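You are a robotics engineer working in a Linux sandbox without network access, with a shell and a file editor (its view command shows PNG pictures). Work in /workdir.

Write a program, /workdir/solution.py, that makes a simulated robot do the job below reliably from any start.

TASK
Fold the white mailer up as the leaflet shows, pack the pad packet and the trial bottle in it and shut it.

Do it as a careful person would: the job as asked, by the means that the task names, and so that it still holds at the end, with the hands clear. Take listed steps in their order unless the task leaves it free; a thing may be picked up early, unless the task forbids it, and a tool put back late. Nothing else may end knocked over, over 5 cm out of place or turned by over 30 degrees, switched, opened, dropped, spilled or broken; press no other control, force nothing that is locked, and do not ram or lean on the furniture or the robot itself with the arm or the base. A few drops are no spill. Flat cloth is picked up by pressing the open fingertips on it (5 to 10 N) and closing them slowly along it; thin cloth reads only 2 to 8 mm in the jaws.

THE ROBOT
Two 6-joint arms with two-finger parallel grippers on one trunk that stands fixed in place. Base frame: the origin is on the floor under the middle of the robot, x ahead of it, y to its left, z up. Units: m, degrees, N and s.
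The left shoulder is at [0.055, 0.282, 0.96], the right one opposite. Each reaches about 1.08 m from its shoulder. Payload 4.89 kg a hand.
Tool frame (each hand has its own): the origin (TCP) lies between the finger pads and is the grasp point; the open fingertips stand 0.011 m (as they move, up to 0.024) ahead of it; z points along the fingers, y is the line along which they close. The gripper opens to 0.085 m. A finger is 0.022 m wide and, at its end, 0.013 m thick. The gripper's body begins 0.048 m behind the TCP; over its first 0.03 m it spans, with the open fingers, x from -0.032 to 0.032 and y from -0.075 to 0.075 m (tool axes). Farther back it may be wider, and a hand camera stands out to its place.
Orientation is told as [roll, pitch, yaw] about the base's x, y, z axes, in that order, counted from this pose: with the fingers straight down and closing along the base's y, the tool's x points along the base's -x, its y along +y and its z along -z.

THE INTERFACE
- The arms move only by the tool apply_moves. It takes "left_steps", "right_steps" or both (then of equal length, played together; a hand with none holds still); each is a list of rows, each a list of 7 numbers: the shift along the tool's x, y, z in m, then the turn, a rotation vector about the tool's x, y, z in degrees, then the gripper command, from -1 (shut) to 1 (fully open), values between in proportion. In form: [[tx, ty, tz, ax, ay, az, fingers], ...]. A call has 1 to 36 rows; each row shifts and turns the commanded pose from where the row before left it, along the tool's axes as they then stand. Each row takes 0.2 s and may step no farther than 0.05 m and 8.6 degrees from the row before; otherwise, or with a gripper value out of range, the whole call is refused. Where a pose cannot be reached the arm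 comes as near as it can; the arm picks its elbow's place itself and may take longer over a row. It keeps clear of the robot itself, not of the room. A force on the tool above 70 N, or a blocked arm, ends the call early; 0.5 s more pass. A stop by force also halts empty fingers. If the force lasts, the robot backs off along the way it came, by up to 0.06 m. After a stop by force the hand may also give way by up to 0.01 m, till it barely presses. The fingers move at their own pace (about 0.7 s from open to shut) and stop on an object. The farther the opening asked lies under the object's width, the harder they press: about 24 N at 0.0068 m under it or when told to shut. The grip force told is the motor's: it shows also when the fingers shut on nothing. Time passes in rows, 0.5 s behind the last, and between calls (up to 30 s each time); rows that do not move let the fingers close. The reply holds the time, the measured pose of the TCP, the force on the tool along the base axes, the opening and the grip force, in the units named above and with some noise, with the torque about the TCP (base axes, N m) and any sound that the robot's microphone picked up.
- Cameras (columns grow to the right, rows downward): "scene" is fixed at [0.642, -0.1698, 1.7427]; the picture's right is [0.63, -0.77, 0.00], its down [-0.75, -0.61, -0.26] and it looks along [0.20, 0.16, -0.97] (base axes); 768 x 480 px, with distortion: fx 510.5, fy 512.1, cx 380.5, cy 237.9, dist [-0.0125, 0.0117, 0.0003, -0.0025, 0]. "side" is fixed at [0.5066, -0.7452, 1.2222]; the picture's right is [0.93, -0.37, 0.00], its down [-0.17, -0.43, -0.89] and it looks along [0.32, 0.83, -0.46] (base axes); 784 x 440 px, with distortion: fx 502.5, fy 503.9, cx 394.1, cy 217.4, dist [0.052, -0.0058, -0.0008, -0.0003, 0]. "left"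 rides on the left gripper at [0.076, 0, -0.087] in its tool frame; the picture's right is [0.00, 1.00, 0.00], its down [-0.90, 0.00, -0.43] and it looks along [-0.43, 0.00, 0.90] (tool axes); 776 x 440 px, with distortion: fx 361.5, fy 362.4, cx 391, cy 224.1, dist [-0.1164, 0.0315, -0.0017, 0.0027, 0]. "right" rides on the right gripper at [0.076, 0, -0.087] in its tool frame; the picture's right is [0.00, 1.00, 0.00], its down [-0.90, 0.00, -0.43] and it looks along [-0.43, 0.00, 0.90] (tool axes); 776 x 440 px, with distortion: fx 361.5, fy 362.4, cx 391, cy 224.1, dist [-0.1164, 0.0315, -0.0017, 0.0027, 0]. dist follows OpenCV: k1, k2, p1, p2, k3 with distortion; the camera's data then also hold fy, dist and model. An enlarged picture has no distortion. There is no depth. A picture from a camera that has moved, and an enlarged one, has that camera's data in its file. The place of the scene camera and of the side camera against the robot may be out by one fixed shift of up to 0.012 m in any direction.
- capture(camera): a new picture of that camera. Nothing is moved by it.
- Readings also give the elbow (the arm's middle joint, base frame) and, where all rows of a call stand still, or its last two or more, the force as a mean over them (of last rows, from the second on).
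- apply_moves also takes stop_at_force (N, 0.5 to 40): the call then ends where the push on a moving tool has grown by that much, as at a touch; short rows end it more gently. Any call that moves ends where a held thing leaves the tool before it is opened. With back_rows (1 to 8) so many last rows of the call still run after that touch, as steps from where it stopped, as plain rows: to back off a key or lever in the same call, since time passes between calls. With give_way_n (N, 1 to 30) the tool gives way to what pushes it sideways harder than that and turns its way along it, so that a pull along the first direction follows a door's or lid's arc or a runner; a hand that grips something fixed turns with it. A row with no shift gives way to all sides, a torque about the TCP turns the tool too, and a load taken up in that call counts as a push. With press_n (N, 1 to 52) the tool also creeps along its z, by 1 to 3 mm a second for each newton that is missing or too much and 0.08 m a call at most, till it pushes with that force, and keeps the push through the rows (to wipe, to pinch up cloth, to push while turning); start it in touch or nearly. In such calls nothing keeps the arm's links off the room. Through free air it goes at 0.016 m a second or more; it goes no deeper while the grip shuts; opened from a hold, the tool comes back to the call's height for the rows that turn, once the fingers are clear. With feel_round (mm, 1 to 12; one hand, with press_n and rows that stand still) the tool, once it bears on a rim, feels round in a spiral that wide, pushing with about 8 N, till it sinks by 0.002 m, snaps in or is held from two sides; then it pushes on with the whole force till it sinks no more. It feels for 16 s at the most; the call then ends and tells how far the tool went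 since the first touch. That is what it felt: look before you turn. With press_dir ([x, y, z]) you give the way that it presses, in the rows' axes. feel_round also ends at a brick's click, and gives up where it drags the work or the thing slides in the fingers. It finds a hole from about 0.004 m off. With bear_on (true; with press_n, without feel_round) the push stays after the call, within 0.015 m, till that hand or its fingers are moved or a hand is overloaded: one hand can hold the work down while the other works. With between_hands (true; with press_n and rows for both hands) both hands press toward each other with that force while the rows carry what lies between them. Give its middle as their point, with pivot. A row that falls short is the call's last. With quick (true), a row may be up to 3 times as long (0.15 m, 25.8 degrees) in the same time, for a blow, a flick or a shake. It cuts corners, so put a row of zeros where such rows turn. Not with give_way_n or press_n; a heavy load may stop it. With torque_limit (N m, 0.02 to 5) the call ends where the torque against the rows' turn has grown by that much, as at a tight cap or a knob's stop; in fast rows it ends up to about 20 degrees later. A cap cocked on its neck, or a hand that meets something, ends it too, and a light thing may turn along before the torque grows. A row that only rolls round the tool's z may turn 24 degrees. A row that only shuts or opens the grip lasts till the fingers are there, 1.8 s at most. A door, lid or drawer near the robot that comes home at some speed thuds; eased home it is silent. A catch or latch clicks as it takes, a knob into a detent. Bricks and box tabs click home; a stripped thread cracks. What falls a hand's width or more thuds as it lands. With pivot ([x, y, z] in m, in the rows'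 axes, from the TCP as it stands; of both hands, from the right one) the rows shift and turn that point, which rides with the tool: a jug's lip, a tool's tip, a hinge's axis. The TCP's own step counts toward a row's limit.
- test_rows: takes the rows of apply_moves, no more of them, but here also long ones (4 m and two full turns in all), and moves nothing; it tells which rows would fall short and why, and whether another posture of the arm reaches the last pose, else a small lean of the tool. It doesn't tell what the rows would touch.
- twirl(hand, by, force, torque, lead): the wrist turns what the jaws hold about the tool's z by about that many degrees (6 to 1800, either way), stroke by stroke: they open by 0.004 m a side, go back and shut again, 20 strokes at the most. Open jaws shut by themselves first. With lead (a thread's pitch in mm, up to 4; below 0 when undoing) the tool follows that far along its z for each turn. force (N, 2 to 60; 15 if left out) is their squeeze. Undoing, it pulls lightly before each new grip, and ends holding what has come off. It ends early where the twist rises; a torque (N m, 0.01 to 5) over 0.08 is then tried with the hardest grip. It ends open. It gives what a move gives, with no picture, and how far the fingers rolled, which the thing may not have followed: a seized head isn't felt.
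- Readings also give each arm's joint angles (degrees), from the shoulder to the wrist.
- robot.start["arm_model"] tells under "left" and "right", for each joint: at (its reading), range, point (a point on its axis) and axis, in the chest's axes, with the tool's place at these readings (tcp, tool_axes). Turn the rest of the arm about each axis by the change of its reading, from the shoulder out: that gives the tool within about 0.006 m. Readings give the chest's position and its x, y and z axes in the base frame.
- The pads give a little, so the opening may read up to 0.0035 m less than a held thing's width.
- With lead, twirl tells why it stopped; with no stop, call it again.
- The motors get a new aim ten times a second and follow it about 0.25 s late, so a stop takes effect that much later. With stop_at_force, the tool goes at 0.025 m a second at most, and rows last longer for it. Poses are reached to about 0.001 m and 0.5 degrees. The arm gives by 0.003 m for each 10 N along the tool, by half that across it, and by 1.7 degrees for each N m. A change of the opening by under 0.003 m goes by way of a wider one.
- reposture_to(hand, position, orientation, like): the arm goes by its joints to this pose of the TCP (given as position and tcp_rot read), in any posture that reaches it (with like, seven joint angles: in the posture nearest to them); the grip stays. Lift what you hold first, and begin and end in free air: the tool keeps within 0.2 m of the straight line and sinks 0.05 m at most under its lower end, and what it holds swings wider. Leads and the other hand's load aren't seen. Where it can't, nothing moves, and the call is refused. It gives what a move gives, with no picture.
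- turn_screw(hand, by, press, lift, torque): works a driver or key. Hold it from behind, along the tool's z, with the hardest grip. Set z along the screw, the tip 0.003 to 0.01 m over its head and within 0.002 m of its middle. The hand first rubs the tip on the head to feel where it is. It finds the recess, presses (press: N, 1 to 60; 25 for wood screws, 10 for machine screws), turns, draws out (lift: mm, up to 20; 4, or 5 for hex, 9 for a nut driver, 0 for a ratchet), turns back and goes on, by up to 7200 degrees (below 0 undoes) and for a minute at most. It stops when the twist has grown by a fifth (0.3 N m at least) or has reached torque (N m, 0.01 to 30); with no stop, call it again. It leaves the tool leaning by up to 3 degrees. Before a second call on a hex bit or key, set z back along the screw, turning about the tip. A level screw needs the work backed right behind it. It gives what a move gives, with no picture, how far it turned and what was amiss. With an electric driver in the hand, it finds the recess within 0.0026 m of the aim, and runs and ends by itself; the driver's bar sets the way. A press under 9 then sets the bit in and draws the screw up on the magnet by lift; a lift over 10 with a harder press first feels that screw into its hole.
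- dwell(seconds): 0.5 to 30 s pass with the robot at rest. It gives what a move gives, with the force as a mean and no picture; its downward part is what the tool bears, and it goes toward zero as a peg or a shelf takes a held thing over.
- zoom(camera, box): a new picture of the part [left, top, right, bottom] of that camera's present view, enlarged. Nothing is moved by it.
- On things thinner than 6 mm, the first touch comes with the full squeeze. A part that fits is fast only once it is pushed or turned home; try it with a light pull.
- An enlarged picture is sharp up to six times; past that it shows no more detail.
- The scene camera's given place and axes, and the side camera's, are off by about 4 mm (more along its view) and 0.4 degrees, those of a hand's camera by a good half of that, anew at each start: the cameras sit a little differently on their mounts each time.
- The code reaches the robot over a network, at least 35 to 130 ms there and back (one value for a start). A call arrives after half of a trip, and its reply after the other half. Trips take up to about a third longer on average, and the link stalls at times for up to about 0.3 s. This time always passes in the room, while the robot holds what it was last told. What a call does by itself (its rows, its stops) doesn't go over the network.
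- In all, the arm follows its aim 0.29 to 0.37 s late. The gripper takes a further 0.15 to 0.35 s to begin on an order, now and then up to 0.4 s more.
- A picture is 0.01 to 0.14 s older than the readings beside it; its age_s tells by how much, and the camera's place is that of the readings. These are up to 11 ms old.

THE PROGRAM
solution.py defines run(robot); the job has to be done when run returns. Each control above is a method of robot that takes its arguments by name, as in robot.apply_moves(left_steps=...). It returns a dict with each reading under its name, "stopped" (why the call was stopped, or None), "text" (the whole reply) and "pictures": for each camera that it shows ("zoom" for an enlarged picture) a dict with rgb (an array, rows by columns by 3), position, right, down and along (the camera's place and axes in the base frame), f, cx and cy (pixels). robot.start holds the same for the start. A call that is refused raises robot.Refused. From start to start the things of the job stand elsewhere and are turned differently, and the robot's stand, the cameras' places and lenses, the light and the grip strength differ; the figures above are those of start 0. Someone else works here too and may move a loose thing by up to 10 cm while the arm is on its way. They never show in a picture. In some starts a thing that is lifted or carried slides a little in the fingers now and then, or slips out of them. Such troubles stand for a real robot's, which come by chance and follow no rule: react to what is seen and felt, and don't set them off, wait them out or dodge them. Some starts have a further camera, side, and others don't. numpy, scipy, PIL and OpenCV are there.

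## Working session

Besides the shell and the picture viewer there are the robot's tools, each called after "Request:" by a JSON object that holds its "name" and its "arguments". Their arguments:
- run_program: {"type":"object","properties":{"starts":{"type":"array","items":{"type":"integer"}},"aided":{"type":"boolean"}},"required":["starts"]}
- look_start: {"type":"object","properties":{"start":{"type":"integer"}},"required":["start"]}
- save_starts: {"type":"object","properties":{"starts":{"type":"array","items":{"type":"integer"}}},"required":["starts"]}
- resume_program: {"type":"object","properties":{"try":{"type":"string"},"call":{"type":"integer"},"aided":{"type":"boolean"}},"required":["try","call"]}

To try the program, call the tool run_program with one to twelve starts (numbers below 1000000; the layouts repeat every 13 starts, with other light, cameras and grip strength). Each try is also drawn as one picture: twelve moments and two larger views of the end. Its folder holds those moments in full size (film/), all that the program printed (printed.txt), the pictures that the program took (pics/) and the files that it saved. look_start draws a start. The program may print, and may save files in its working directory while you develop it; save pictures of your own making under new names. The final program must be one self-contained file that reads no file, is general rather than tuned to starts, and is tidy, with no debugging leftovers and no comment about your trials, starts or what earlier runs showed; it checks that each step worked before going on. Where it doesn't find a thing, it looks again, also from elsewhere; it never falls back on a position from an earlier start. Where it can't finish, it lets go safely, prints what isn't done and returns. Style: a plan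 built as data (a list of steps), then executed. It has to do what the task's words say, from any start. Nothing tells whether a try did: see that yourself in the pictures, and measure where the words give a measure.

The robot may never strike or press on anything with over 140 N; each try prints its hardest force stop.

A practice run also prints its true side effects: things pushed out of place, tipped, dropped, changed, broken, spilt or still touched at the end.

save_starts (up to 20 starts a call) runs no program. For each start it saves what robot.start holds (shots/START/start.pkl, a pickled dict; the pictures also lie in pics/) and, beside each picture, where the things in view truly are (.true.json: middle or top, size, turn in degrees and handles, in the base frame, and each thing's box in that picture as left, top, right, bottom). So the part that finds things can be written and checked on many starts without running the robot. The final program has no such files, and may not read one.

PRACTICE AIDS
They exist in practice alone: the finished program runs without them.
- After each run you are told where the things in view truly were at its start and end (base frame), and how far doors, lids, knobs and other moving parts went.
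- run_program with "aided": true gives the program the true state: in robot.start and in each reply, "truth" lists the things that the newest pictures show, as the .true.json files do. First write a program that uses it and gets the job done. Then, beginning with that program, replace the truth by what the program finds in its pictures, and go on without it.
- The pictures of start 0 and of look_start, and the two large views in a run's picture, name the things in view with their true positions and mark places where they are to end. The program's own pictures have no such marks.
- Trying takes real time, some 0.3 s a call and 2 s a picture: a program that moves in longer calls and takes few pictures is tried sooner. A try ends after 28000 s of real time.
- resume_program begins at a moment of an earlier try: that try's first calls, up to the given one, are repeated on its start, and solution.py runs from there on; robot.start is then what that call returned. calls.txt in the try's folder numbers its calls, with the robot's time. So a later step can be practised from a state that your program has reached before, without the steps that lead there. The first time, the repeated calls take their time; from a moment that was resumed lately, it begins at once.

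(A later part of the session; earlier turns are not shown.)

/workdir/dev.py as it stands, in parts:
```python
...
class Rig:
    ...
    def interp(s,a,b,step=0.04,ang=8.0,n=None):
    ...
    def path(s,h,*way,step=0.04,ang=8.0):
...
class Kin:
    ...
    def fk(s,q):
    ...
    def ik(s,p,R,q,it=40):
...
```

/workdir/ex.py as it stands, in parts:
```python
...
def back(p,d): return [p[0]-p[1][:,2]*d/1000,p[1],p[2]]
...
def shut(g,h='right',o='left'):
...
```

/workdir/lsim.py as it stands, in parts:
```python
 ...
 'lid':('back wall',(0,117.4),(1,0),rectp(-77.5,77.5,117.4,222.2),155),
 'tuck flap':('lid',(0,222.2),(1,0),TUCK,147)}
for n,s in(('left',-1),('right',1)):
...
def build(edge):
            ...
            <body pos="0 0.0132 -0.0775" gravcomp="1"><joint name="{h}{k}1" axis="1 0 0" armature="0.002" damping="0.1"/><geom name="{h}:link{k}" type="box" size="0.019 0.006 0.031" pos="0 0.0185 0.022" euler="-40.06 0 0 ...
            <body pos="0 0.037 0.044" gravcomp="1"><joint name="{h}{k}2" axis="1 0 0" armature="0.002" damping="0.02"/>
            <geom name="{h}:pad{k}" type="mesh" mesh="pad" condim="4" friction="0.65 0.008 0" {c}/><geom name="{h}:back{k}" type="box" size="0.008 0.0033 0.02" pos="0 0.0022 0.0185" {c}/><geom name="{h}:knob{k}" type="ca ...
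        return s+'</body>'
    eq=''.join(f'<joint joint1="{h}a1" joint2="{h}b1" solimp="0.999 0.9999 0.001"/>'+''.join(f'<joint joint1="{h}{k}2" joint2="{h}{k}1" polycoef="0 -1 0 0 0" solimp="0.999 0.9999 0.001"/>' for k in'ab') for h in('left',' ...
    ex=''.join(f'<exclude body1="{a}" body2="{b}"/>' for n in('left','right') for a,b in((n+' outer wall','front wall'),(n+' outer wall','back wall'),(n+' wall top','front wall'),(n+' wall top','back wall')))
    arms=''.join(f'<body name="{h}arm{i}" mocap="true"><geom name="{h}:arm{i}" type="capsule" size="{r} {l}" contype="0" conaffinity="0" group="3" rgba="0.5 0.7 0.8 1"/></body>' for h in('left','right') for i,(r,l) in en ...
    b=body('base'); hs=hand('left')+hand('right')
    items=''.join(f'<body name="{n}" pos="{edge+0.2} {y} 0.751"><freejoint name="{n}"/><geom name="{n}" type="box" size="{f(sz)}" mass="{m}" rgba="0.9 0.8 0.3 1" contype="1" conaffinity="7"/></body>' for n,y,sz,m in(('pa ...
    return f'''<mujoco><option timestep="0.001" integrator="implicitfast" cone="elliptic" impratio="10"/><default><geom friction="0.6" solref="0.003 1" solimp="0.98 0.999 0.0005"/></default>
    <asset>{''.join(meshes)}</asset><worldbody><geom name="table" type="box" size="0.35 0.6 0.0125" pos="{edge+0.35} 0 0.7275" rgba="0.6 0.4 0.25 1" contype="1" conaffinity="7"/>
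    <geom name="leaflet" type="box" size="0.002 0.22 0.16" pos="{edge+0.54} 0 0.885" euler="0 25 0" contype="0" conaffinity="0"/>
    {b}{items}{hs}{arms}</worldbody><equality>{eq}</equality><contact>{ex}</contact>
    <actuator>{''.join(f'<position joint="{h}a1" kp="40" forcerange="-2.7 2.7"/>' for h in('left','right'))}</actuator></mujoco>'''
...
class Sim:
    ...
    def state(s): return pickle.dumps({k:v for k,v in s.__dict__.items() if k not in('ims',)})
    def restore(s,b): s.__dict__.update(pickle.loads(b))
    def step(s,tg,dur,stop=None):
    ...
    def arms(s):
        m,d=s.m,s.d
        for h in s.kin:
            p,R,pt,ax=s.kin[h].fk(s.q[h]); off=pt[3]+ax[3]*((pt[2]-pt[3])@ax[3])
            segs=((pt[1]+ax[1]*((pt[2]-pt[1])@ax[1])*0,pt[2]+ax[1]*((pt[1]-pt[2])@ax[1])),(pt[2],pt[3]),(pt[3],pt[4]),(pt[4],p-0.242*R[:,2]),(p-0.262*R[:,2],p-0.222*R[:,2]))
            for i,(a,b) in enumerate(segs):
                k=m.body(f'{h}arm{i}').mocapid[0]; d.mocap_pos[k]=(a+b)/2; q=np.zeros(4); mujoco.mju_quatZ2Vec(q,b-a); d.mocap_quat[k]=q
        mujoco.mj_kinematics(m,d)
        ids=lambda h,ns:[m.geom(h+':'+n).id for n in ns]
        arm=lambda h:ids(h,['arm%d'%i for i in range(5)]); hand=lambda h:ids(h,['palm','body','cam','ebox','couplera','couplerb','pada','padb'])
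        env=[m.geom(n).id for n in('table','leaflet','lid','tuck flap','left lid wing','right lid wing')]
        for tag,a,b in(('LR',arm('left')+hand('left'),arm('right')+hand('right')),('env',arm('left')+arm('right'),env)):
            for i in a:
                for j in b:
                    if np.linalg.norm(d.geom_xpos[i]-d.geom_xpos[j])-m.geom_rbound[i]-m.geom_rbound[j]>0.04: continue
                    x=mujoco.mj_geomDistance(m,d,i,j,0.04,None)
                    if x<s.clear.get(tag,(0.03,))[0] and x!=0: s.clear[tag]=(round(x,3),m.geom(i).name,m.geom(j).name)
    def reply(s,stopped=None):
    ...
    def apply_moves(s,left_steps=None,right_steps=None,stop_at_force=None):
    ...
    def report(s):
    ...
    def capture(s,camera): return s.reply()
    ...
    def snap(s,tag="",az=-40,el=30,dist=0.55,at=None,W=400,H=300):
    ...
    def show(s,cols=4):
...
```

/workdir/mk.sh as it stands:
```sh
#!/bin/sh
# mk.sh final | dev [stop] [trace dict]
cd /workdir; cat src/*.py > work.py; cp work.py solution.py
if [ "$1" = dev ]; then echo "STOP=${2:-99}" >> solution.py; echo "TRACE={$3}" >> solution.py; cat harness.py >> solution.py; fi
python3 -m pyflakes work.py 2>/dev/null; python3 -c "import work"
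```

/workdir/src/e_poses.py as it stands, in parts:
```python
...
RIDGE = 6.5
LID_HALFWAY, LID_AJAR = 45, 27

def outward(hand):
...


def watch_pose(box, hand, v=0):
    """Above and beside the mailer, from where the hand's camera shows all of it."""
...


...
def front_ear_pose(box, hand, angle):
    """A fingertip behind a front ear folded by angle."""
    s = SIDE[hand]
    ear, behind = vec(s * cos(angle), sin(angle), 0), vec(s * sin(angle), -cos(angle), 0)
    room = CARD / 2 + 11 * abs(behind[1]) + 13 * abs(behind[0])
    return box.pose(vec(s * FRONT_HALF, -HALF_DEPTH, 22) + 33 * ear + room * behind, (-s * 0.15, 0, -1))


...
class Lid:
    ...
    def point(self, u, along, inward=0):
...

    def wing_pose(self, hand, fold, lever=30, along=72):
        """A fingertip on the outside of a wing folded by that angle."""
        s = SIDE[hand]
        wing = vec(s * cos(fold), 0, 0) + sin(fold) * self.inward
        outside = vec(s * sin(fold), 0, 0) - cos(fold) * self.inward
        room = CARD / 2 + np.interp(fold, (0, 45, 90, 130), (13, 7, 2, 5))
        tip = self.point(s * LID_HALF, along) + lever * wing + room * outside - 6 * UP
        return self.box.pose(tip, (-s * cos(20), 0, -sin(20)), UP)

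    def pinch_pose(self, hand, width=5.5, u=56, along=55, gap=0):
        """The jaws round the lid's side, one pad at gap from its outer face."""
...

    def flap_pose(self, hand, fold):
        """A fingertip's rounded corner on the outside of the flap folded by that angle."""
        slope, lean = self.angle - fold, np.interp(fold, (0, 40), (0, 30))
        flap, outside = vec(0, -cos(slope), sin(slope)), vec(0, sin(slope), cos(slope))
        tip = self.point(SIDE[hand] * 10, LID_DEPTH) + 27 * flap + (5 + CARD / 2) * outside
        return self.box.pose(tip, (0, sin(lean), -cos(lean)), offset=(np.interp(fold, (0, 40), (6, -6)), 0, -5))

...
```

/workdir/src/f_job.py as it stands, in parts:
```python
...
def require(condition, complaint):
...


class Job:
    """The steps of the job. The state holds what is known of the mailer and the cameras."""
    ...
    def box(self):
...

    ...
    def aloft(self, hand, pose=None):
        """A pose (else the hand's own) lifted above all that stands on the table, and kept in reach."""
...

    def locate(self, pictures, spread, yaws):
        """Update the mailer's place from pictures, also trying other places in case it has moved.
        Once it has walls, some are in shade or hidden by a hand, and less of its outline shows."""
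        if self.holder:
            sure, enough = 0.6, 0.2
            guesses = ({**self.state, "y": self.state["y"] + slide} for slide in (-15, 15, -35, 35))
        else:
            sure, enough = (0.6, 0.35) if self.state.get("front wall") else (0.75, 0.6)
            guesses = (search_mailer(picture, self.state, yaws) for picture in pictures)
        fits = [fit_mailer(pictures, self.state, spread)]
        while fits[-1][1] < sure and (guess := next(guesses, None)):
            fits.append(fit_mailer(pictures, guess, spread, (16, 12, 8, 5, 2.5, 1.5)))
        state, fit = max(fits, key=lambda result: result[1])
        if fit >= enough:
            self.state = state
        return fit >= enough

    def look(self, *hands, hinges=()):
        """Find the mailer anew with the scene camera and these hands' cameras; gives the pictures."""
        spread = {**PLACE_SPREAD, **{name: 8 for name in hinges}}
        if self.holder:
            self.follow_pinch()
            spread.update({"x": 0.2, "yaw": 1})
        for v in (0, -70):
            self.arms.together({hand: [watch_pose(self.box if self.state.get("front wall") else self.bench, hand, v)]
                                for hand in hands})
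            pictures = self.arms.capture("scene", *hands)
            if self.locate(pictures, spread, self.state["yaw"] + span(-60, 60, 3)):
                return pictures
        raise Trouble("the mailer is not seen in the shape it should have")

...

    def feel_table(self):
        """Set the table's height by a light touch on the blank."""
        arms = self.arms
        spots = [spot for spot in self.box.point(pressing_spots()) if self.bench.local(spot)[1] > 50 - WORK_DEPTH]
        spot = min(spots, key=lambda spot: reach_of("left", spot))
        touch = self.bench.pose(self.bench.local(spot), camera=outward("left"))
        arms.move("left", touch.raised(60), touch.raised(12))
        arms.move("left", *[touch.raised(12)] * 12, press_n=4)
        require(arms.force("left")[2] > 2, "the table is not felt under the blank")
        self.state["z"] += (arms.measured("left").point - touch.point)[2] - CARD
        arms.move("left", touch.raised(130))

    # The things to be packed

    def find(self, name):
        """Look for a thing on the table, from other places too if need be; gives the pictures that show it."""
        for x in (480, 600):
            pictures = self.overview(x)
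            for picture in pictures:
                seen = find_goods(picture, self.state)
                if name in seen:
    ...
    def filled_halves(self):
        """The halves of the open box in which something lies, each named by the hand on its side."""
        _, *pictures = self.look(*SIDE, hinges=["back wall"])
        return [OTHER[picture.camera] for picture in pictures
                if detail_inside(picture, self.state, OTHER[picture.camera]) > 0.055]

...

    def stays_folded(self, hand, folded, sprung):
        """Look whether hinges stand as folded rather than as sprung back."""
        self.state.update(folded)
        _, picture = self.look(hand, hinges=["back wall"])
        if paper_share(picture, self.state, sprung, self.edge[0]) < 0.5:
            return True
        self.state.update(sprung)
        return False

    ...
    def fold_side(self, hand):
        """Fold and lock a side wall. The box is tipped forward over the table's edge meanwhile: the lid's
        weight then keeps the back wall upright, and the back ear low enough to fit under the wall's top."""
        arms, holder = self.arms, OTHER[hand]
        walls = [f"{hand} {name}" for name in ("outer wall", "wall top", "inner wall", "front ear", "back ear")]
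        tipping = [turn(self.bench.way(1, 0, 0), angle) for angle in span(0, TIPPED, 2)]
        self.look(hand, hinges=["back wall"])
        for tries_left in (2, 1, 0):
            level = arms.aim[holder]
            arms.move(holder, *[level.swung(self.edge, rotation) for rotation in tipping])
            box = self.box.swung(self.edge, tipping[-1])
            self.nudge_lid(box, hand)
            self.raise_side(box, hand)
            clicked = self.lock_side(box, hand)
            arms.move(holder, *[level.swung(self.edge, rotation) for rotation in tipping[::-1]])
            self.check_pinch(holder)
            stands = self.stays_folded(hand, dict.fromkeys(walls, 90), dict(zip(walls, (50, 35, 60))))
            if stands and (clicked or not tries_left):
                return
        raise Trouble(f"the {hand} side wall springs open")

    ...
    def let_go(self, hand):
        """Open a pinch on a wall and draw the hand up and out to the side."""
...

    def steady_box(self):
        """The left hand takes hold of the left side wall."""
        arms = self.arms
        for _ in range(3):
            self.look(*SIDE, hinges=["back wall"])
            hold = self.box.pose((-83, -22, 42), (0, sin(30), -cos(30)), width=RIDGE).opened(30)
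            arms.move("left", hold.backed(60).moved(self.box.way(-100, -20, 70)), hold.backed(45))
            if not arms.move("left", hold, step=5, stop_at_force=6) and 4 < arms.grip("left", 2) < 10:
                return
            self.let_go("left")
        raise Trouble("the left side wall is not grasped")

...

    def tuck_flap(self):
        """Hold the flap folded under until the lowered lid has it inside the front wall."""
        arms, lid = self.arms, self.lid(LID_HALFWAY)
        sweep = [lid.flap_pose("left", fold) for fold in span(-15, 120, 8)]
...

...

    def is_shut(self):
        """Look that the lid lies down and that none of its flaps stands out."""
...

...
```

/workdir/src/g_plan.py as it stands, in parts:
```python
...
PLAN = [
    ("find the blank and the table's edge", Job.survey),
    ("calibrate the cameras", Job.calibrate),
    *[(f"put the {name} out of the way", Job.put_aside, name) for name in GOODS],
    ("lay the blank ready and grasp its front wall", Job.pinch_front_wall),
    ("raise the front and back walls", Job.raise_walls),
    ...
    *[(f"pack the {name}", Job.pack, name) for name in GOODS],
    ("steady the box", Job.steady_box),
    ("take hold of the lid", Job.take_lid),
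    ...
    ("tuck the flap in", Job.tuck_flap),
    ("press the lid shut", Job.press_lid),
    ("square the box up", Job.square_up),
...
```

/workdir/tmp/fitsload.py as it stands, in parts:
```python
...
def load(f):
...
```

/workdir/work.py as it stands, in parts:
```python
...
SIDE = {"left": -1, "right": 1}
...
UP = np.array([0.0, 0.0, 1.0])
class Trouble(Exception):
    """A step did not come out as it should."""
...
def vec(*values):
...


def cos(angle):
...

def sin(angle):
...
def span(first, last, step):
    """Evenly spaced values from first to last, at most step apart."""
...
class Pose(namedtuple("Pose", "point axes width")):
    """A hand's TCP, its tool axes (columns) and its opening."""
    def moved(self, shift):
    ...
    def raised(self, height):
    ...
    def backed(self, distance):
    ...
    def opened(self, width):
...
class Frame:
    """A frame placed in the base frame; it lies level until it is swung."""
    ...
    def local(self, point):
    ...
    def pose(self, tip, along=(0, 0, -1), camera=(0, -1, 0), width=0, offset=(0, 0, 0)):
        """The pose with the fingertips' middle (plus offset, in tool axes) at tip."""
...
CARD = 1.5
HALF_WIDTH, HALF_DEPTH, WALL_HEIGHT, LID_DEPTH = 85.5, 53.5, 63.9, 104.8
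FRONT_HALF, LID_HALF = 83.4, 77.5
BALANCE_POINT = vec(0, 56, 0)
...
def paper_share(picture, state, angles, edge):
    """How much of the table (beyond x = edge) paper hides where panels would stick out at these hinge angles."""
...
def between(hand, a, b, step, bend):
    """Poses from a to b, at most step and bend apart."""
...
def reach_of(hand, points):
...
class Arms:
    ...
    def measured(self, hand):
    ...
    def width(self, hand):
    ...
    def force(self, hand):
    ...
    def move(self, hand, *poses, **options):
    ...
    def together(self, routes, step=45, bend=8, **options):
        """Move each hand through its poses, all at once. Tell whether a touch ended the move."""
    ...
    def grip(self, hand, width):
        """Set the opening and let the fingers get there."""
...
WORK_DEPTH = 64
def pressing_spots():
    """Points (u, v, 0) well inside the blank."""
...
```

```bash
cd /workdir && cp -r src src_v56
python3 - <<'E'
import re
p='/workdir/src/e_poses.py'; s=open(p).read()
s=s.replace('LID_HALFWAY, LID_AJAR = 45, 27','LID_RESTING, LID_HALFWAY, LID_AJAR = 52, 45, 27')
s=s.replace('''    """A fingertip behind a front ear folded by angle."""
    s = SIDE[hand]
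    ear, behind = vec(s * cos(angle), sin(angle), 0), vec(s * sin(angle), -cos(angle), 0)
    room = CARD / 2 + 11 * abs(behind[1]) + 13 * abs(behind[0])
    return box.pose(vec(s * FRONT_HALF, -HALF_DEPTH, 22) + 33 * ear + room * behind, (-s * 0.15, 0, -1))
''','''    """A fingertip behind a front ear folded by angle, its leading corner near the ear's end."""
    s, lever = SIDE[hand], np.interp(angle, (0, 80), (50, 33))
    ear, behind = vec(s * cos(angle), sin(angle), 0), vec(s * sin(angle), -cos(angle), 0)
    room = CARD / 2 + 11 * abs(behind[1]) + 13 * abs(behind[0])
    return box.pose(vec(s * FRONT_HALF, -HALF_DEPTH, 22) + lever * ear + room * behind, (-s * 0.15, 0, -1))
''')
s=s.replace('def wing_pose(self, hand, fold, lever=30, along=72):','def wing_pose(self, hand, fold, lever=38, along=64):')
a=s.index('    def flap_pose(')
s=s[:a]+'''    def flap_pose(self, hand, fold, lever):
        """A fingertip's rounded corner on the outside of the flap folded by that angle."""
        slope, lean = self.angle - fold, np.interp(fold, (0, 40), (0, 30))
        flap, outside = vec(0, -cos(slope), sin(slope)), vec(0, sin(slope), cos(slope))
        tip = self.point(SIDE[hand] * 10, LID_DEPTH) + lever * flap + (5 + CARD / 2) * outside
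        return self.box.pose(tip, (0, sin(lean), -cos(lean)), offset=(np.interp(fold, (0, 40), (6, -6)), 0, -5))

    def press_pose(self, hand):
        """A fingertip's rounded corner on the middle of the lid, the hand leaning back and outward."""
        s = SIDE[hand]
        tip = self.point(s * 5, 58, -6.5 - CARD / 2)
        return self.box.pose(tip, (-s * 0.3, -0.25, -1), (0, 1, 0), offset=(-6, 0, -5))

'''
open(p,'w').write(s)

p='/workdir/src/f_job.py'; s=open(p).read()
a=s.index('    def feel_table('); b=s.index('    # The things to be packed')
s=s[:a]+'''    def feel_table(self):
        """Set the table's height by a light touch on the blank."""
        arms = self.arms
        hand = "left" if self.bench.local(self.box.point(BALANCE_POINT))[0] < 0 else "right"
        spots = [spot for spot in self.box.point(pressing_spots()) if self.bench.local(spot)[1] > 50 - WORK_DEPTH]
        spot = min(spots, key=lambda spot: reach_of(hand, spot))
        touch = self.bench.pose(self.bench.local(spot), camera=outward(hand))
        arms.move(hand, touch.raised(60), touch.raised(12))
        arms.move(hand, *[touch.raised(12)] * 12, press_n=4)
        require(arms.force(hand)[2] > 2, "the table is not felt under the blank")
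        self.state["z"] += (arms.measured(hand).point - touch.point)[2] - CARD
        arms.move(hand, touch.raised(130))

'''+s[b:]
a=s.index('    def steady_box('); b=s.index('    def is_shut(')
s=s[:a]+'''    def steady_box(self, hand):
        """Take hold of that hand's side wall."""
        arms, s = self.arms, SIDE[hand]
        for _ in range(3):
            self.look(*SIDE, hinges=["back wall"])
            hold = self.box.pose((s * 83, -22, 42), (0, sin(30), -cos(30)), width=RIDGE).opened(30)
            arms.move(hand, hold.backed(60).moved(self.box.way(s * 100, -20, 70)), hold.backed(45))
            if not arms.move(hand, hold, step=5, stop_at_force=6) and 4 < arms.grip(hand, 0) < 10:
                return
            self.let_go(hand)
        raise Trouble(f"the {hand} side wall is not grasped")

    def crease_wing(self, hand):
        """Sweep a wing of the standing lid round, so that it stays half folded."""
        arms, wing = self.arms, f"{hand} wing"
        for _ in range(2):
            self.look(hand, hinges=["back wall"])
            sweep = [self.lid().wing_pose(hand, fold) for fold in (*span(-25, 115, 10), *span(115, 55, 12))]
            arms.move(hand, sweep[0].backed(90))
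            arms.move(hand, *sweep, sweep[-1].backed(90), step=20)
            if self.stays_folded(hand, {wing: 58}, {wing: 0}, -70):
                return
        raise Trouble(f"the {wing} does not stay folded")

    def take_lid(self):
        """The right hand folds its wing flat and pinches it to the lid."""
        arms = self.arms
        for _ in range(3):
            lid = self.lid()
            ready = lid.pinch_pose("right", 36, 125, 90, 6)
            arms.move("right", ready.backed(60), ready)
            arms.move("right", lid.pinch_pose("right", 36, 70, 62, 3), lid.pinch_pose("right", 36), step=10)
            arms.move("right", *[lid.pinch_pose("right", width) for width in (30, 24, 18, 13, 9, 5.5)])
            if 3 < arms.grip("right", 0) < 8:
                return
            arms.grip("right", 36)
            arms.move("right", ready, ready.backed(60), step=15)
            self.look("right", hinges=["back wall"])
        raise Trouble("the lid and its right wing are not grasped")

    def swing_lid(self, first, last, left_pose=None):
        """The right hand swings the lid, while the left hand keeps its pose on it if it has one."""
        lids = [self.lid(angle) for angle in span(first, last, 3)]
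        routes = {"right": [lid.pinch_pose("right").opened(0) for lid in lids]}
        if left_pose:
            routes["left"] = [left_pose(lid) for lid in lids]
        self.arms.together(routes)
        require(3 < self.arms.width("right") < 8, "the lid has slipped out of the fingers")

    def stands_as(self, angle, folded, sprung):
        """Look from above, with the lid raised by angle, that a flap of it does not stand out as sprung."""
        self.arms.move("left", self.aloft("left"), self.box.pose((-45, 0, 255), camera=outward("left"), width=60))
        self.state.update({"lid": 180 - angle - self.state["back wall"], "right wing": 90, **folded})
        return paper_share(*self.arms.capture("left"), self.state, sprung, self.edge[0]) < 0.5

    def tuck_wings(self):
        """Hold the left wing folded in until the lowered lid has both wings inside the side walls."""
        arms, lid = self.arms, self.lid()
        sweep = [lid.wing_pose("left", fold, 30, 72) for fold in span(20, 100, 10)]
        for _ in range(3):
            arms.move("left", sweep[0].backed(70))
            arms.move("left", *sweep, step=20)
            self.swing_lid(lid.angle, LID_HALFWAY, lambda lid: lid.wing_pose("left", 100, 30, 72))
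            arms.move("left", *[arms.aim["left"].backed(distance) for distance in (7, 14, 20, 80)])
            if self.stands_as(LID_HALFWAY, {"left wing": 88}, {"left wing": 55}):
                return
            arms.move("left", watch_pose(self.box, "left"))
            self.swing_lid(LID_HALFWAY, lid.angle)
        raise Trouble("the left wing does not go in")

    def crease_flap(self):
        """Sweep the flap round, so that it stays half folded."""
        arms, lid = self.arms, self.lid(LID_HALFWAY)
        sweep = [lid.flap_pose("left", fold, 30) for fold in (*span(-15, 118, 8), *span(118, 55, 12))]
        arms.move("left", sweep[0].raised(50))
        arms.move("left", *sweep, sweep[-1].raised(70), step=15)

    def release_lid(self):
        """Crease the lid's hinge so that it rests half open, let go of it, and push the right wing,
        which the pinch has folded too far, back out against its wall."""
        arms = self.arms
        self.swing_lid(LID_HALFWAY, LID_AJAR)
        self.swing_lid(LID_AJAR, LID_RESTING)
        loose = self.lid(LID_RESTING).pinch_pose("right", 11, gap=1.5)
        arms.move("right", *[loose] * 3, loose.backed(50), step=6)
        arms.move("right", loose.backed(120))
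        self.see_lid(LID_RESTING)
        way = (sin(15), cos(15), -0.18)
        inside, spread = (self.box.pose((u, -22, 90), way, UP) for u in (35, 67.5))
        arms.move("left", inside.backed(90).moved(self.box.way(-150, 0, 100)), inside.backed(90))
        arms.move("left", inside, step=20)
        arms.move("left", spread, step=5)
        arms.move("left", inside, inside.backed(90), step=20)
        arms.move("left", inside.backed(90).moved(self.box.way(-150, 0, 100)))

    def see_lid(self, angle):
        """Find the box and its half open lid, which is expected at that angle; gives the angle seen."""
        self.state.update({"back wall": 89, "lid": 91 - angle, "flap": 62})
        self.look(*SIDE, hinges=["lid", "flap"])
        return 91 - self.state["lid"]

    def tuck_flap(self):
        """One fingertip holds the flap folded under, while the other lowers the lid until it is inside."""
        arms = self.arms
        for _ in range(3):
            angle = self.see_lid(91 - self.state["lid"])
            require(35 < angle < 68, "the lid does not rest half open")
            lids = [self.lid(angle) for angle in span(min(angle, LID_HALFWAY), LID_AJAR - 3, 2)]
            arms.move("right", self.lid(angle).press_pose("right").backed(70))
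            arms.move("right", *[self.lid(angle).press_pose("right") for angle in span(angle + 8, lids[0].angle, 3)])
            sweep = [lids[0].flap_pose("left", fold, 44) for fold in span(45, 118, 8)]
            arms.move("left", sweep[0].backed(70))
            arms.move("left", *sweep, step=15)
            arms.together({"right": [lid.press_pose("right") for lid in lids],
                           "left": [lid.flap_pose("left", 118, np.interp(lid.angle, (24, 36), (27, 44)))
                                    for lid in lids]})
            free = lids[-1].flap_pose("left", 80, 27)
            arms.move("left", free, free.backed(70), step=12)
            arms.move("left", watch_pose(self.box, "left"))
            self.state.update({"lid": 91 - lids[-1].angle, "flap": 103})
            if paper_share(*arms.capture("left"), self.state, {"flap": 65}, self.edge[0]) < 0.5:
                return
            arms.move("right", *[self.lid(angle).press_pose("right") for angle in span(lids[-1].angle, 65, 3)],
                      self.lid(65).press_pose("right").backed(70))
            self.state["lid"] = 91 - LID_RESTING
        raise Trouble("the flap does not go in")

    def press_lid(self):
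        """Press the lid down until it stays shut."""
        arms = self.arms
        presses = [self.lid(angle).press_pose("right") for angle in span(LID_AJAR - 3, -3, 3)]
        for _ in range(3):
            arms.move("right", *presses, stop_at_force=12)
            arms.move("right", arms.aim["right"].backed(120))
            if self.is_shut():
                return
            presses = [self.lid(angle).press_pose("right") for angle in span(LID_AJAR + 10, -3, 3)]
            arms.move("right", presses[0].backed(60), presses[0])
        raise Trouble("the lid does not stay down")

'''+s[b:]
s=s.replace('''    def stays_folded(self, hand, folded, sprung):
        """Look whether hinges stand as folded rather than as sprung back."""
        self.state.update(folded)
        _, picture = self.look(hand, hinges=["back wall"])''','''    def stays_folded(self, hand, folded, sprung, v=0):
        """Look (from that far behind the middle) whether hinges stand as folded rather than as sprung back."""
        self.state.update(folded)
        _, picture = self.look(hand, hinges=["back wall"], v=v)''')
s=s.replace('def look(self, *hands, hinges=()):','def look(self, *hands, hinges=(), v=0):').replace('for v in (0, -70):','for v in (v, -70 - v):')
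s=s.replace('(0.75, 0.6)','(0.75, 0.5)')
open(p,'w').write(s)
p='/workdir/src/g_plan.py'; s=open(p).read()
a=s.index('    ("steady the box"'); b=s.index('    ("press the lid shut"')
s=s[:a]+'''    ("steady the box at the right", Job.steady_box, "right"),
    ("crease the left wing", Job.crease_wing, "left"),
    ("let go of the right wall", Job.let_go, "right"),
    ("steady the box at the left", Job.steady_box, "left"),
    ("crease the right wing", Job.crease_wing, "right"),
    ("take hold of the lid", Job.take_lid),
    ("let go of the left wall", Job.let_go, "left"),
    ("tuck the wings in", Job.tuck_wings),
    ("crease the flap", Job.crease_flap),
    ("let go of the lid", Job.release_lid),
    ("tuck the flap in", Job.tuck_flap),
'''+s[b:]
open(p,'w').write(s)
E
./mk.sh final
cat > tmp/lid.py <<'E'
import sys; sys.path.insert(0,'/workdir')
import numpy as np, lsim, work as W, mujoco
from lsim import Sim
np.set_printoptions(suppress=True,precision=1)
edge=float(sys.argv[1]) if len(sys.argv)>1 else 0.59
err=np.array(eval(sys.argv[2])) if len(sys.argv)>2 else np.zeros(3)
s=Sim(edge,(edge+0.095,0.0,-90),{'wall':90,'ear':90,'top':90})
for n,u in(('pad packet',-34),('trial bottle',37)): s.d.joint(n).qpos[:3]=[edge+0.098,-u/1000,0.752]
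for sd in('left','right'):
    s.locked.add(sd)
    for j in('outer wall','wall top','inner wall'): s.m.joint(sd+' '+j).range[:]=[1.55,1.6]
s.m.joint('front wall').range[:]=[1.54,1.58]; s.m.joint('back wall').range[1]=1.58; s.m.joint('right lid wing').range[1]=3.0
s.step({},0.3)
am=s.apply_moves
def ang(n): return np.degrees(s.d.joint(n).qpos[0])
def truth():
    m=s.reply()['truth'][0]; return m
def apply(**k):
    r=am(**k); m=truth(); fr=sys._getframe()
    while fr and not isinstance(fr.f_locals.get('self'),W.Job): fr=fr.f_back
    print(' L%d'%fr.f_lineno,np.array(m['centre'][:2])*1000,m['yaw'],*['%s=%.0f'%(a,ang(n)) for a,n in(('B','back wall'),('lid','lid'),('fl','tuck flap'),('Lw','left lid wing'),('Rw','right lid wing'))],end=''); s.report()
    if fr.f_code.co_name in SNAP: s.snap('L%d'%fr.f_lineno,az=-60,el=20)
    return r
SNAP=('release_lid','tuck_flap')
s.apply_moves=apply
job=W.Job(s); job.bench=W.Frame(edge*1000+64,0,740,-90)
job.state.update({n:90 for n in W.PANELS if 'wall' in n or 'ear' in n})
def look(*hands,hinges=(),v=0):
    m=truth(); job.state.update(x=m['centre'][0]*1000+err[0],y=m['centre'][1]*1000+err[1],yaw=m['yaw']+err[2])
    job.arms.together({h:[W.watch_pose(job.box,h,v)] for h in hands})
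    for h in hinges: job.state[h]=ang({'flap':'tuck flap'}.get(h,h))
    return [None]*(1+len(hands))
job.look=look; job.arms.capture=lambda *c:[None]*len(c); W.paper_share=lambda *a:0
job.is_shut=lambda:bool(look(*W.SIDE))
first=[p[0] for p in W.PLAN].index('steady the box at the right')
try:
  for task,step,*a in W.PLAN[first:-1]:
    print('==',task); step(job,*a)
except W.Trouble as e: print('FAILED',e)
s.show(5)
E
time python3 tmp/lid.py 2>&1 | cut -c1-220
```

```text
== steady the box at the right
 L1201 [685.  -0.] -90.0 B=90 lid=-0 fl=-0 Lw=-0 Rw=-0     touched:  
 L1203 [685.  -0.] -90.0 B=90 lid=-0 fl=-0 Lw=-0 Rw=-0     touched:  
 L1204 [685.  -0.] -90.0 B=90 lid=-0 fl=-0 Lw=-0 Rw=-0     touched:  
 L1204 [685.    0.2] -90.0 B=90 lid=-0 fl=-0 Lw=-0 Rw=-0     touched: R:padb>Row 12.3; R:pada>Riw 12.3; 
== crease the left wing
 L1213 [685.    0.2] -90.0 B=90 lid=-0 fl=-0 Lw=-0 Rw=-0     touched: R:padb>Row 11.8; R:pada>Riw 11.8; 
 L1215 [685.    0.2] -90.0 B=90 lid=-0 fl=-0 Lw=-0 Rw=-0     touched: R:padb>Row 11.8; R:pada>Riw 11.8; 
 L1216 [685.    0.2] -90.0 B=91 lid=9 fl=0 Lw=70 Rw=0     touched: R:padb>Row 19.4; R:pada>Riw 21.0; L:backa>Llidwg 0.8; L:pada>Llidwg 2.4; L:padb>Llidwg 2.8; 
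 L1061 [685.    0.2] -90.0 B=91 lid=8 fl=0 Lw=69 Rw=0     touched: R:padb>Row 11.8; R:pada>Riw 11.8; 
== let go of the right wall
 L1181 [685.    0.2] -90.0 B=91 lid=8 fl=0 Lw=68 Rw=0     touched: R:padb>Row 0.3; R:pada>Riw 0.3; 
 L1184 [685.    0.2] -90.0 B=91 lid=8 fl=0 Lw=68 Rw=0     touched:  
 L1187 [685.    0.2] -90.0 B=91 lid=7 fl=0 Lw=68 Rw=0     touched:  
== steady the box at the left
 L1201 [685.    0.2] -90.0 B=91 lid=7 fl=0 Lw=68 Rw=0     touched:  
 L1203 [685.    0.2] -90.0 B=91 lid=6 fl=0 Lw=67 Rw=0     touched:  
 L1204 [685.    0.2] -90.0 B=91 lid=6 fl=0 Lw=67 Rw=0     touched:  
 L1204 [685.   0.] -90.0 B=91 lid=6 fl=0 Lw=67 Rw=0     touched: L:pada>Low 12.3; L:padb>Liw 12.2; 
== crease the right wing
 L1213 [685.   0.] -90.0 B=91 lid=6 fl=0 Lw=67 Rw=0     touched: L:pada>Low 11.8; L:padb>Liw 11.8; 
 L1215 [685.  -0.] -90.0 B=91 lid=5 fl=0 Lw=66 Rw=0     touched: L:pada>Low 11.8; L:padb>Liw 11.8; 
 L1216 [685.1   0. ] -89.9 B=91 lid=9 fl=0 Lw=66 Rw=70     touched: L:pada>Low 14.7; L:padb>Liw 21.2; R:backb>Rlidwg 0.8; R:padb>Rlidwg 1.5; R:pada>Rlidwg 2.6; 
 L1061 [685.1   0. ] -89.9 B=91 lid=8 fl=0 Lw=65 Rw=69     touched: L:pada>Low 11.8; L:padb>Liw 11.8; 
== take hold of the lid
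 L1227 [685.1   0.1] -89.9 B=91 lid=8 fl=0 Lw=65 Rw=68     touched: L:pada>Low 11.8; L:padb>Liw 11.8; 
 L1228 [685.1   0.3] -89.9 B=89 lid=6 fl=0 Lw=65 Rw=124     touched: L:pada>Low 16.7; L:padb>Liw 19.1; R:padb>Rlidwg 2.2; R:pada>lid 0.6; 
 L1229 [685.2   0.2] -89.9 B=90 lid=2 fl=1 Lw=65 Rw=169     touched: R:pada>lid 4.1; R:padb>Rlidwg 3.0; L:pada>Low 15.8; L:padb>Liw 21.1; 
 L1230 [684.7   0.1] -89.7 B=91 lid=1 fl=1 Lw=64 Rw=178     touched: R:pada>lid 26.7; R:padb>lid 10.2; R:padb>Rlidwg 19.8; L:pada>Low 15.9; L:padb>Liw 25.7; 
 L1232 [685.    0.1] -89.9 B=85 lid=1 fl=1 Lw=64 Rw=126     touched: R:pada>lid 1.3; R:padb>Rlidwg 1.3; L:pada>Low 16.4; L:padb>Liw 22.1; 
 L1233 [685.    0.1] -89.9 B=87 lid=0 fl=1 Lw=64 Rw=102     touched: R:padb>Rlidwg 0.6; L:pada>Low 13.1; L:padb>Liw 13.0; R:pada>lid 1.0; 
 L1234 [685.    0.1] -89.9 B=87 lid=0 fl=1 Lw=64 Rw=101     touched: L:pada>Low 11.8; L:padb>Liw 11.9; 
 L1227 [684.9   0. ] -89.9 B=87 lid=0 fl=1 Lw=64 Rw=100     touched: L:pada>Low 12.1; L:padb>Liw 12.3; 
 L1228 [685.    0.2] -89.9 B=88 lid=0 fl=1 Lw=64 Rw=125     touched: L:pada>Low 12.9; L:padb>Liw 12.8; R:padb>Rlidwg 0.7; R:pada>lid 0.6; 
 L1229 [685.2   0.2] -89.8 B=88 lid=-0 fl=2 Lw=64 Rw=170     touched: R:pada>lid 2.8; R:padb>Rlidwg 2.5; L:pada>Low 14.1; L:padb>Liw 22.1; 
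 L1230 [686.5  -0.5] -89.0 B=91 lid=-3 fl=1 Lw=64 Rw=179     touched: R:pada>lid 24.5; R:padb>lid 7.7; R:padb>Rlidwg 4.9; L:pada>Low 24.0; L:padb>Liw 27.1; 
 L1232 [685.1   0.1] -89.9 B=83 lid=-2 fl=1 Lw=64 Rw=126     touched: L:pada>Low 17.1; L:padb>Liw 18.6; R:pada>lid 0.8; R:padb>Rlidwg 1.2; 
 L1233 [685.1  -0. ] -89.9 B=85 lid=-2 fl=1 Lw=64 Rw=103     touched: R:pada>lid 1.1; R:padb>Rlidwg 0.7; L:pada>Low 13.0; L:padb>Liw 13.1; 
 L1234 [685.   0.] -89.9 B=85 lid=-2 fl=0 Lw=63 Rw=102     touched: L:pada>Low 12.4; L:padb>Liw 12.5; 
 L1227 [685.   0.] -89.9 B=85 lid=-2 fl=0 Lw=63 Rw=101     touched: L:pada>Low 11.8; L:padb>Liw 11.8; 
 L1228 [685.    0.1] -89.9 B=86 lid=-2 fl=0 Lw=63 Rw=125     touched: L:pada>Low 15.4; L:padb>Liw 14.8; R:padb>Rlidwg 0.7; R:pada>lid 0.4; 
 L1229 [685.2   0.1] -89.8 B=86 lid=-1 fl=1 Lw=63 Rw=169     touched: R:pada>lid 2.9; R:padb>Rlidwg 2.5; L:pada>Low 16.2; L:padb>Liw 21.1; 
 L1230 [686.2  -0.5] -89.1 B=88 lid=-2 fl=0 Lw=63 Rw=179     touched: R:pada>lid 23.7; R:padb>lid 14.4; R:padb>Rlidwg 8.7; L:pada>Low 24.1; L:padb>Liw 26.6; 
 L1232 [685.1   0.1] -89.9 B=81 lid=-2 fl=0 Lw=63 Rw=126     touched: R:pada>lid 1.9; R:padb>Rlidwg 1.6; L:pada>Low 14.9; L:padb>Liw 23.4; 
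 L1233 [685.   0.] -89.9 B=83 lid=-3 fl=0 Lw=63 Rw=103     touched: R:padb>Rlidwg 0.4; L:pada>Low 13.1; L:padb>Liw 17.8; 
 L1234 [685.    0.1] -89.9 B=83 lid=-2 fl=0 Lw=63 Rw=102     touched: L:pada>Low 12.7; L:padb>Liw 12.8; 
FAILED the lid and its right wing are not grasped
real	1m23.980s
user	1m22.777s
sys	0m0.138s
```

```bash
cd /workdir && sed -i 's/4 < arms.grip(hand, 0) < 10/4 < arms.grip(hand, 2) < 10/' src/f_job.py && ./mk.sh final && python3 - <<'E'
p='/workdir/tmp/lid.py'; s=open(p).read()
s=s.replace("s.step({},0.3)","j=s.m.joint('right lid wing').id; s.m.jnt_solref[j]=[0.002,1]; s.m.jnt_solimp[j][:2]=[0.9999,0.9999]; s.m.dof_armature[s.m.jnt_dofadr[j]]=2e-5\ns.step({},0.3)")
s=s.replace("""  for task,step,*a in W.PLAN[first:-1]:
    print('==',task); step(job,*a)""","""  import pickle,os
  cache='/workdir/tmp/lidstate_%s.pkl'%edge
  if os.path.exists(cache):
    b,job.state,aim=pickle.load(open(cache,'rb')); s.restore(b); s.apply_moves=apply; job.arms.aim={h:W.Pose(*p) for h,p in aim.items()}; job.arms.reading=s.reply(); first=[p[0] for p in W.PLAN].index('crease the flap')
  for task,step,*a in W.PLAN[first:-1]:
    if task=='crease the flap':
        del s.apply_moves; pickle.dump((s.state(),job.state,{h:tuple(p) for h,p in job.arms.aim.items()}),open(cache,'wb')); s.apply_moves=apply
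    print('==',task); step(job,*a)""").replace("am=s.apply_moves","am=lambda **k:Sim.apply_moves(s,**k)")
open(p,'w').write(s)
E
time python3 tmp/lid.py 2>&1 | sed -n '/take hold/,$p' | cut -c1-220
```

```text
== take hold of the lid
 L1227 [685.2   0.1] -89.9 B=91 lid=8 fl=0 Lw=65 Rw=68     touched: L:pada>Low 6.4; L:padb>Liw 6.4; 
 L1228 [685.3   0.6] -89.8 B=88 lid=7 fl=0 Lw=65 Rw=124     touched: L:pada>Low 7.5; L:padb>Liw 10.4; R:padb>Rlidwg 2.4; R:pada>lid 0.5; 
 L1229 [685.4   0.4] -89.8 B=90 lid=2 fl=1 Lw=65 Rw=169     touched: R:pada>lid 5.5; L:pada>Low 7.7; L:padb>Liw 10.0; R:padb>Rlidwg 3.4; 
 L1230 [685.1   0.4] -89.9 B=91 lid=1 fl=1 Lw=65 Rw=172     touched: R:pada>lid 25.8; R:padb>Rlidwg 25.5; L:pada>Low 6.6; L:padb>Liw 6.4; 
== let go of the left wall
 L1181 [685.    0.7] -89.9 B=91 lid=1 fl=1 Lw=64 Rw=172     touched: R:pada>lid 11.9; R:padb>Rlidwg 23.5; 
 L1184 [684.9   0.9] -89.9 B=91 lid=1 fl=1 Lw=64 Rw=172     touched: R:pada>lid 11.8; R:padb>Rlidwg 23.4; 
 L1187 [684.8   1.1] -90.0 B=91 lid=1 fl=1 Lw=64 Rw=172     touched: R:pada>lid 11.8; R:padb>Rlidwg 23.4; 
== tuck the wings in
 L1257 [684.7   1.6] -89.9 B=91 lid=1 fl=1 Lw=64 Rw=172     touched: R:pada>lid 23.5; R:padb>Rlidwg 24.4; 
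 L1258 [684.4   1.8] -89.5 B=91 lid=1 fl=1 Lw=103 Rw=172     touched: R:pada>lid 23.2; R:padb>Rlidwg 24.5; L:pada>Llidwg 0.8; L:padb>Llidwg 1.3; 
 L1243 [684.8   2. ] -89.4 B=90 lid=45 fl=0 Lw=104 Rw=172     touched: R:pada>lid 26.7; L:padb>Llidwg 1.4; R:padb>Rlidwg 24.5; 
 L1260 [685.    2.5] -89.5 B=90 lid=45 fl=0 Lw=87 Rw=172     touched: R:pada>lid 24.8; L:padb>Llidwg 0.9; R:padb>Rlidwg 24.3; L:pada>Llidwg 0.2; 
 L1248 [685.2   3.5] -89.5 B=90 lid=44 fl=1 Lw=87 Rw=172     touched: R:pada>lid 25.4; R:padb>Rlidwg 25.1; 
== crease the flap
 L1271 [685.5   4.1] -89.5 B=91 lid=44 fl=1 Lw=87 Rw=172     touched: R:pada>lid 27.3; R:padb>Rlidwg 25.1; 
 L1272 [685.9   5.3] -89.4 B=91 lid=44 fl=68 Lw=87 Rw=172     touched: R:pada>lid 24.1; R:padb>Rlidwg 24.7; L:pada>tuck 2.4; L:padb>tuck 1.2; {'LR': (0.025, 'left:couplerb', 'right:cam')}
== let go of the lid
 L1243 [685.8   5.5] -89.5 B=91 lid=62 fl=67 Lw=87 Rw=172     touched: R:pada>lid 24.5; R:padb>Rlidwg 23.7; 
 L1243 [685.7   5.9] -89.6 B=91 lid=37 fl=67 Lw=87 Rw=172     touched: R:pada>lid 23.9; R:padb>Rlidwg 25.5; 
 L1281 [686.5 -31.6] -97.1 B=90 lid=20 fl=66 Lw=80 Rw=148     touched: R:pada>lid 3.7; R:padb>Rlidwg 2.8; 
 L1282 [683.9 -94.6] -103.3 B=80 lid=13 fl=66 Lw=70 Rw=144     touched: R:pada>lid 4.3; R:padb>Rlidwg 4.4; 
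 L1295 [676.1 -96.4] -111.8 B=84 lid=21 fl=65 Lw=68 Rw=98     touched: R:pada>lid 1.3; 
 L1286 [676.1 -96.4] -111.8 B=84 lid=21 fl=64 Lw=68 Rw=97     touched:  {'UNREACH left': (np.float64(0.019), array([  36.,   59.,  111.,  249.,   98., -175.]))}
 L1287 [676.1 -96.4] -111.8 B=84 lid=21 fl=64 Lw=67 Rw=97     touched:  {'UNREACH left': (np.float64(0.02), array([  35.,   64.,   95.,  239.,   97., -175.]))}
 L1288 [676.1 -96.4] -111.8 B=84 lid=21 fl=64 Lw=67 Rw=96     touched:  {'UNREACH left': (np.float64(0.017), array([  38.,   65.,   92.,  236.,  100., -175.]))}
 L1289 [676.1 -96.4] -111.8 B=84 lid=21 fl=64 Lw=67 Rw=96     touched:  {'UNREACH left': (np.float64(0.019), array([  36.,   59.,  111.,  249.,   98., -175.]))}
 L1290 [676.1 -96.4] -111.8 B=84 lid=21 fl=64 Lw=67 Rw=96     touched:  {'UNREACH left': (np.float64(0.038), array([  16.,   41.,  128.,  249.,   78., -175.]))}
== tuck the flap in
 L1295 [676.1 -96.4] -111.8 B=84 lid=21 fl=63 Lw=66 Rw=96     touched:  {'UNREACH left': (np.float64(0.012), array([  16.,   38.,  128.,  242.,   78., -175.]))}
FAILED the lid does not rest half open
real	1m35.002s
user	1m32.057s
sys	0m0.200s
```

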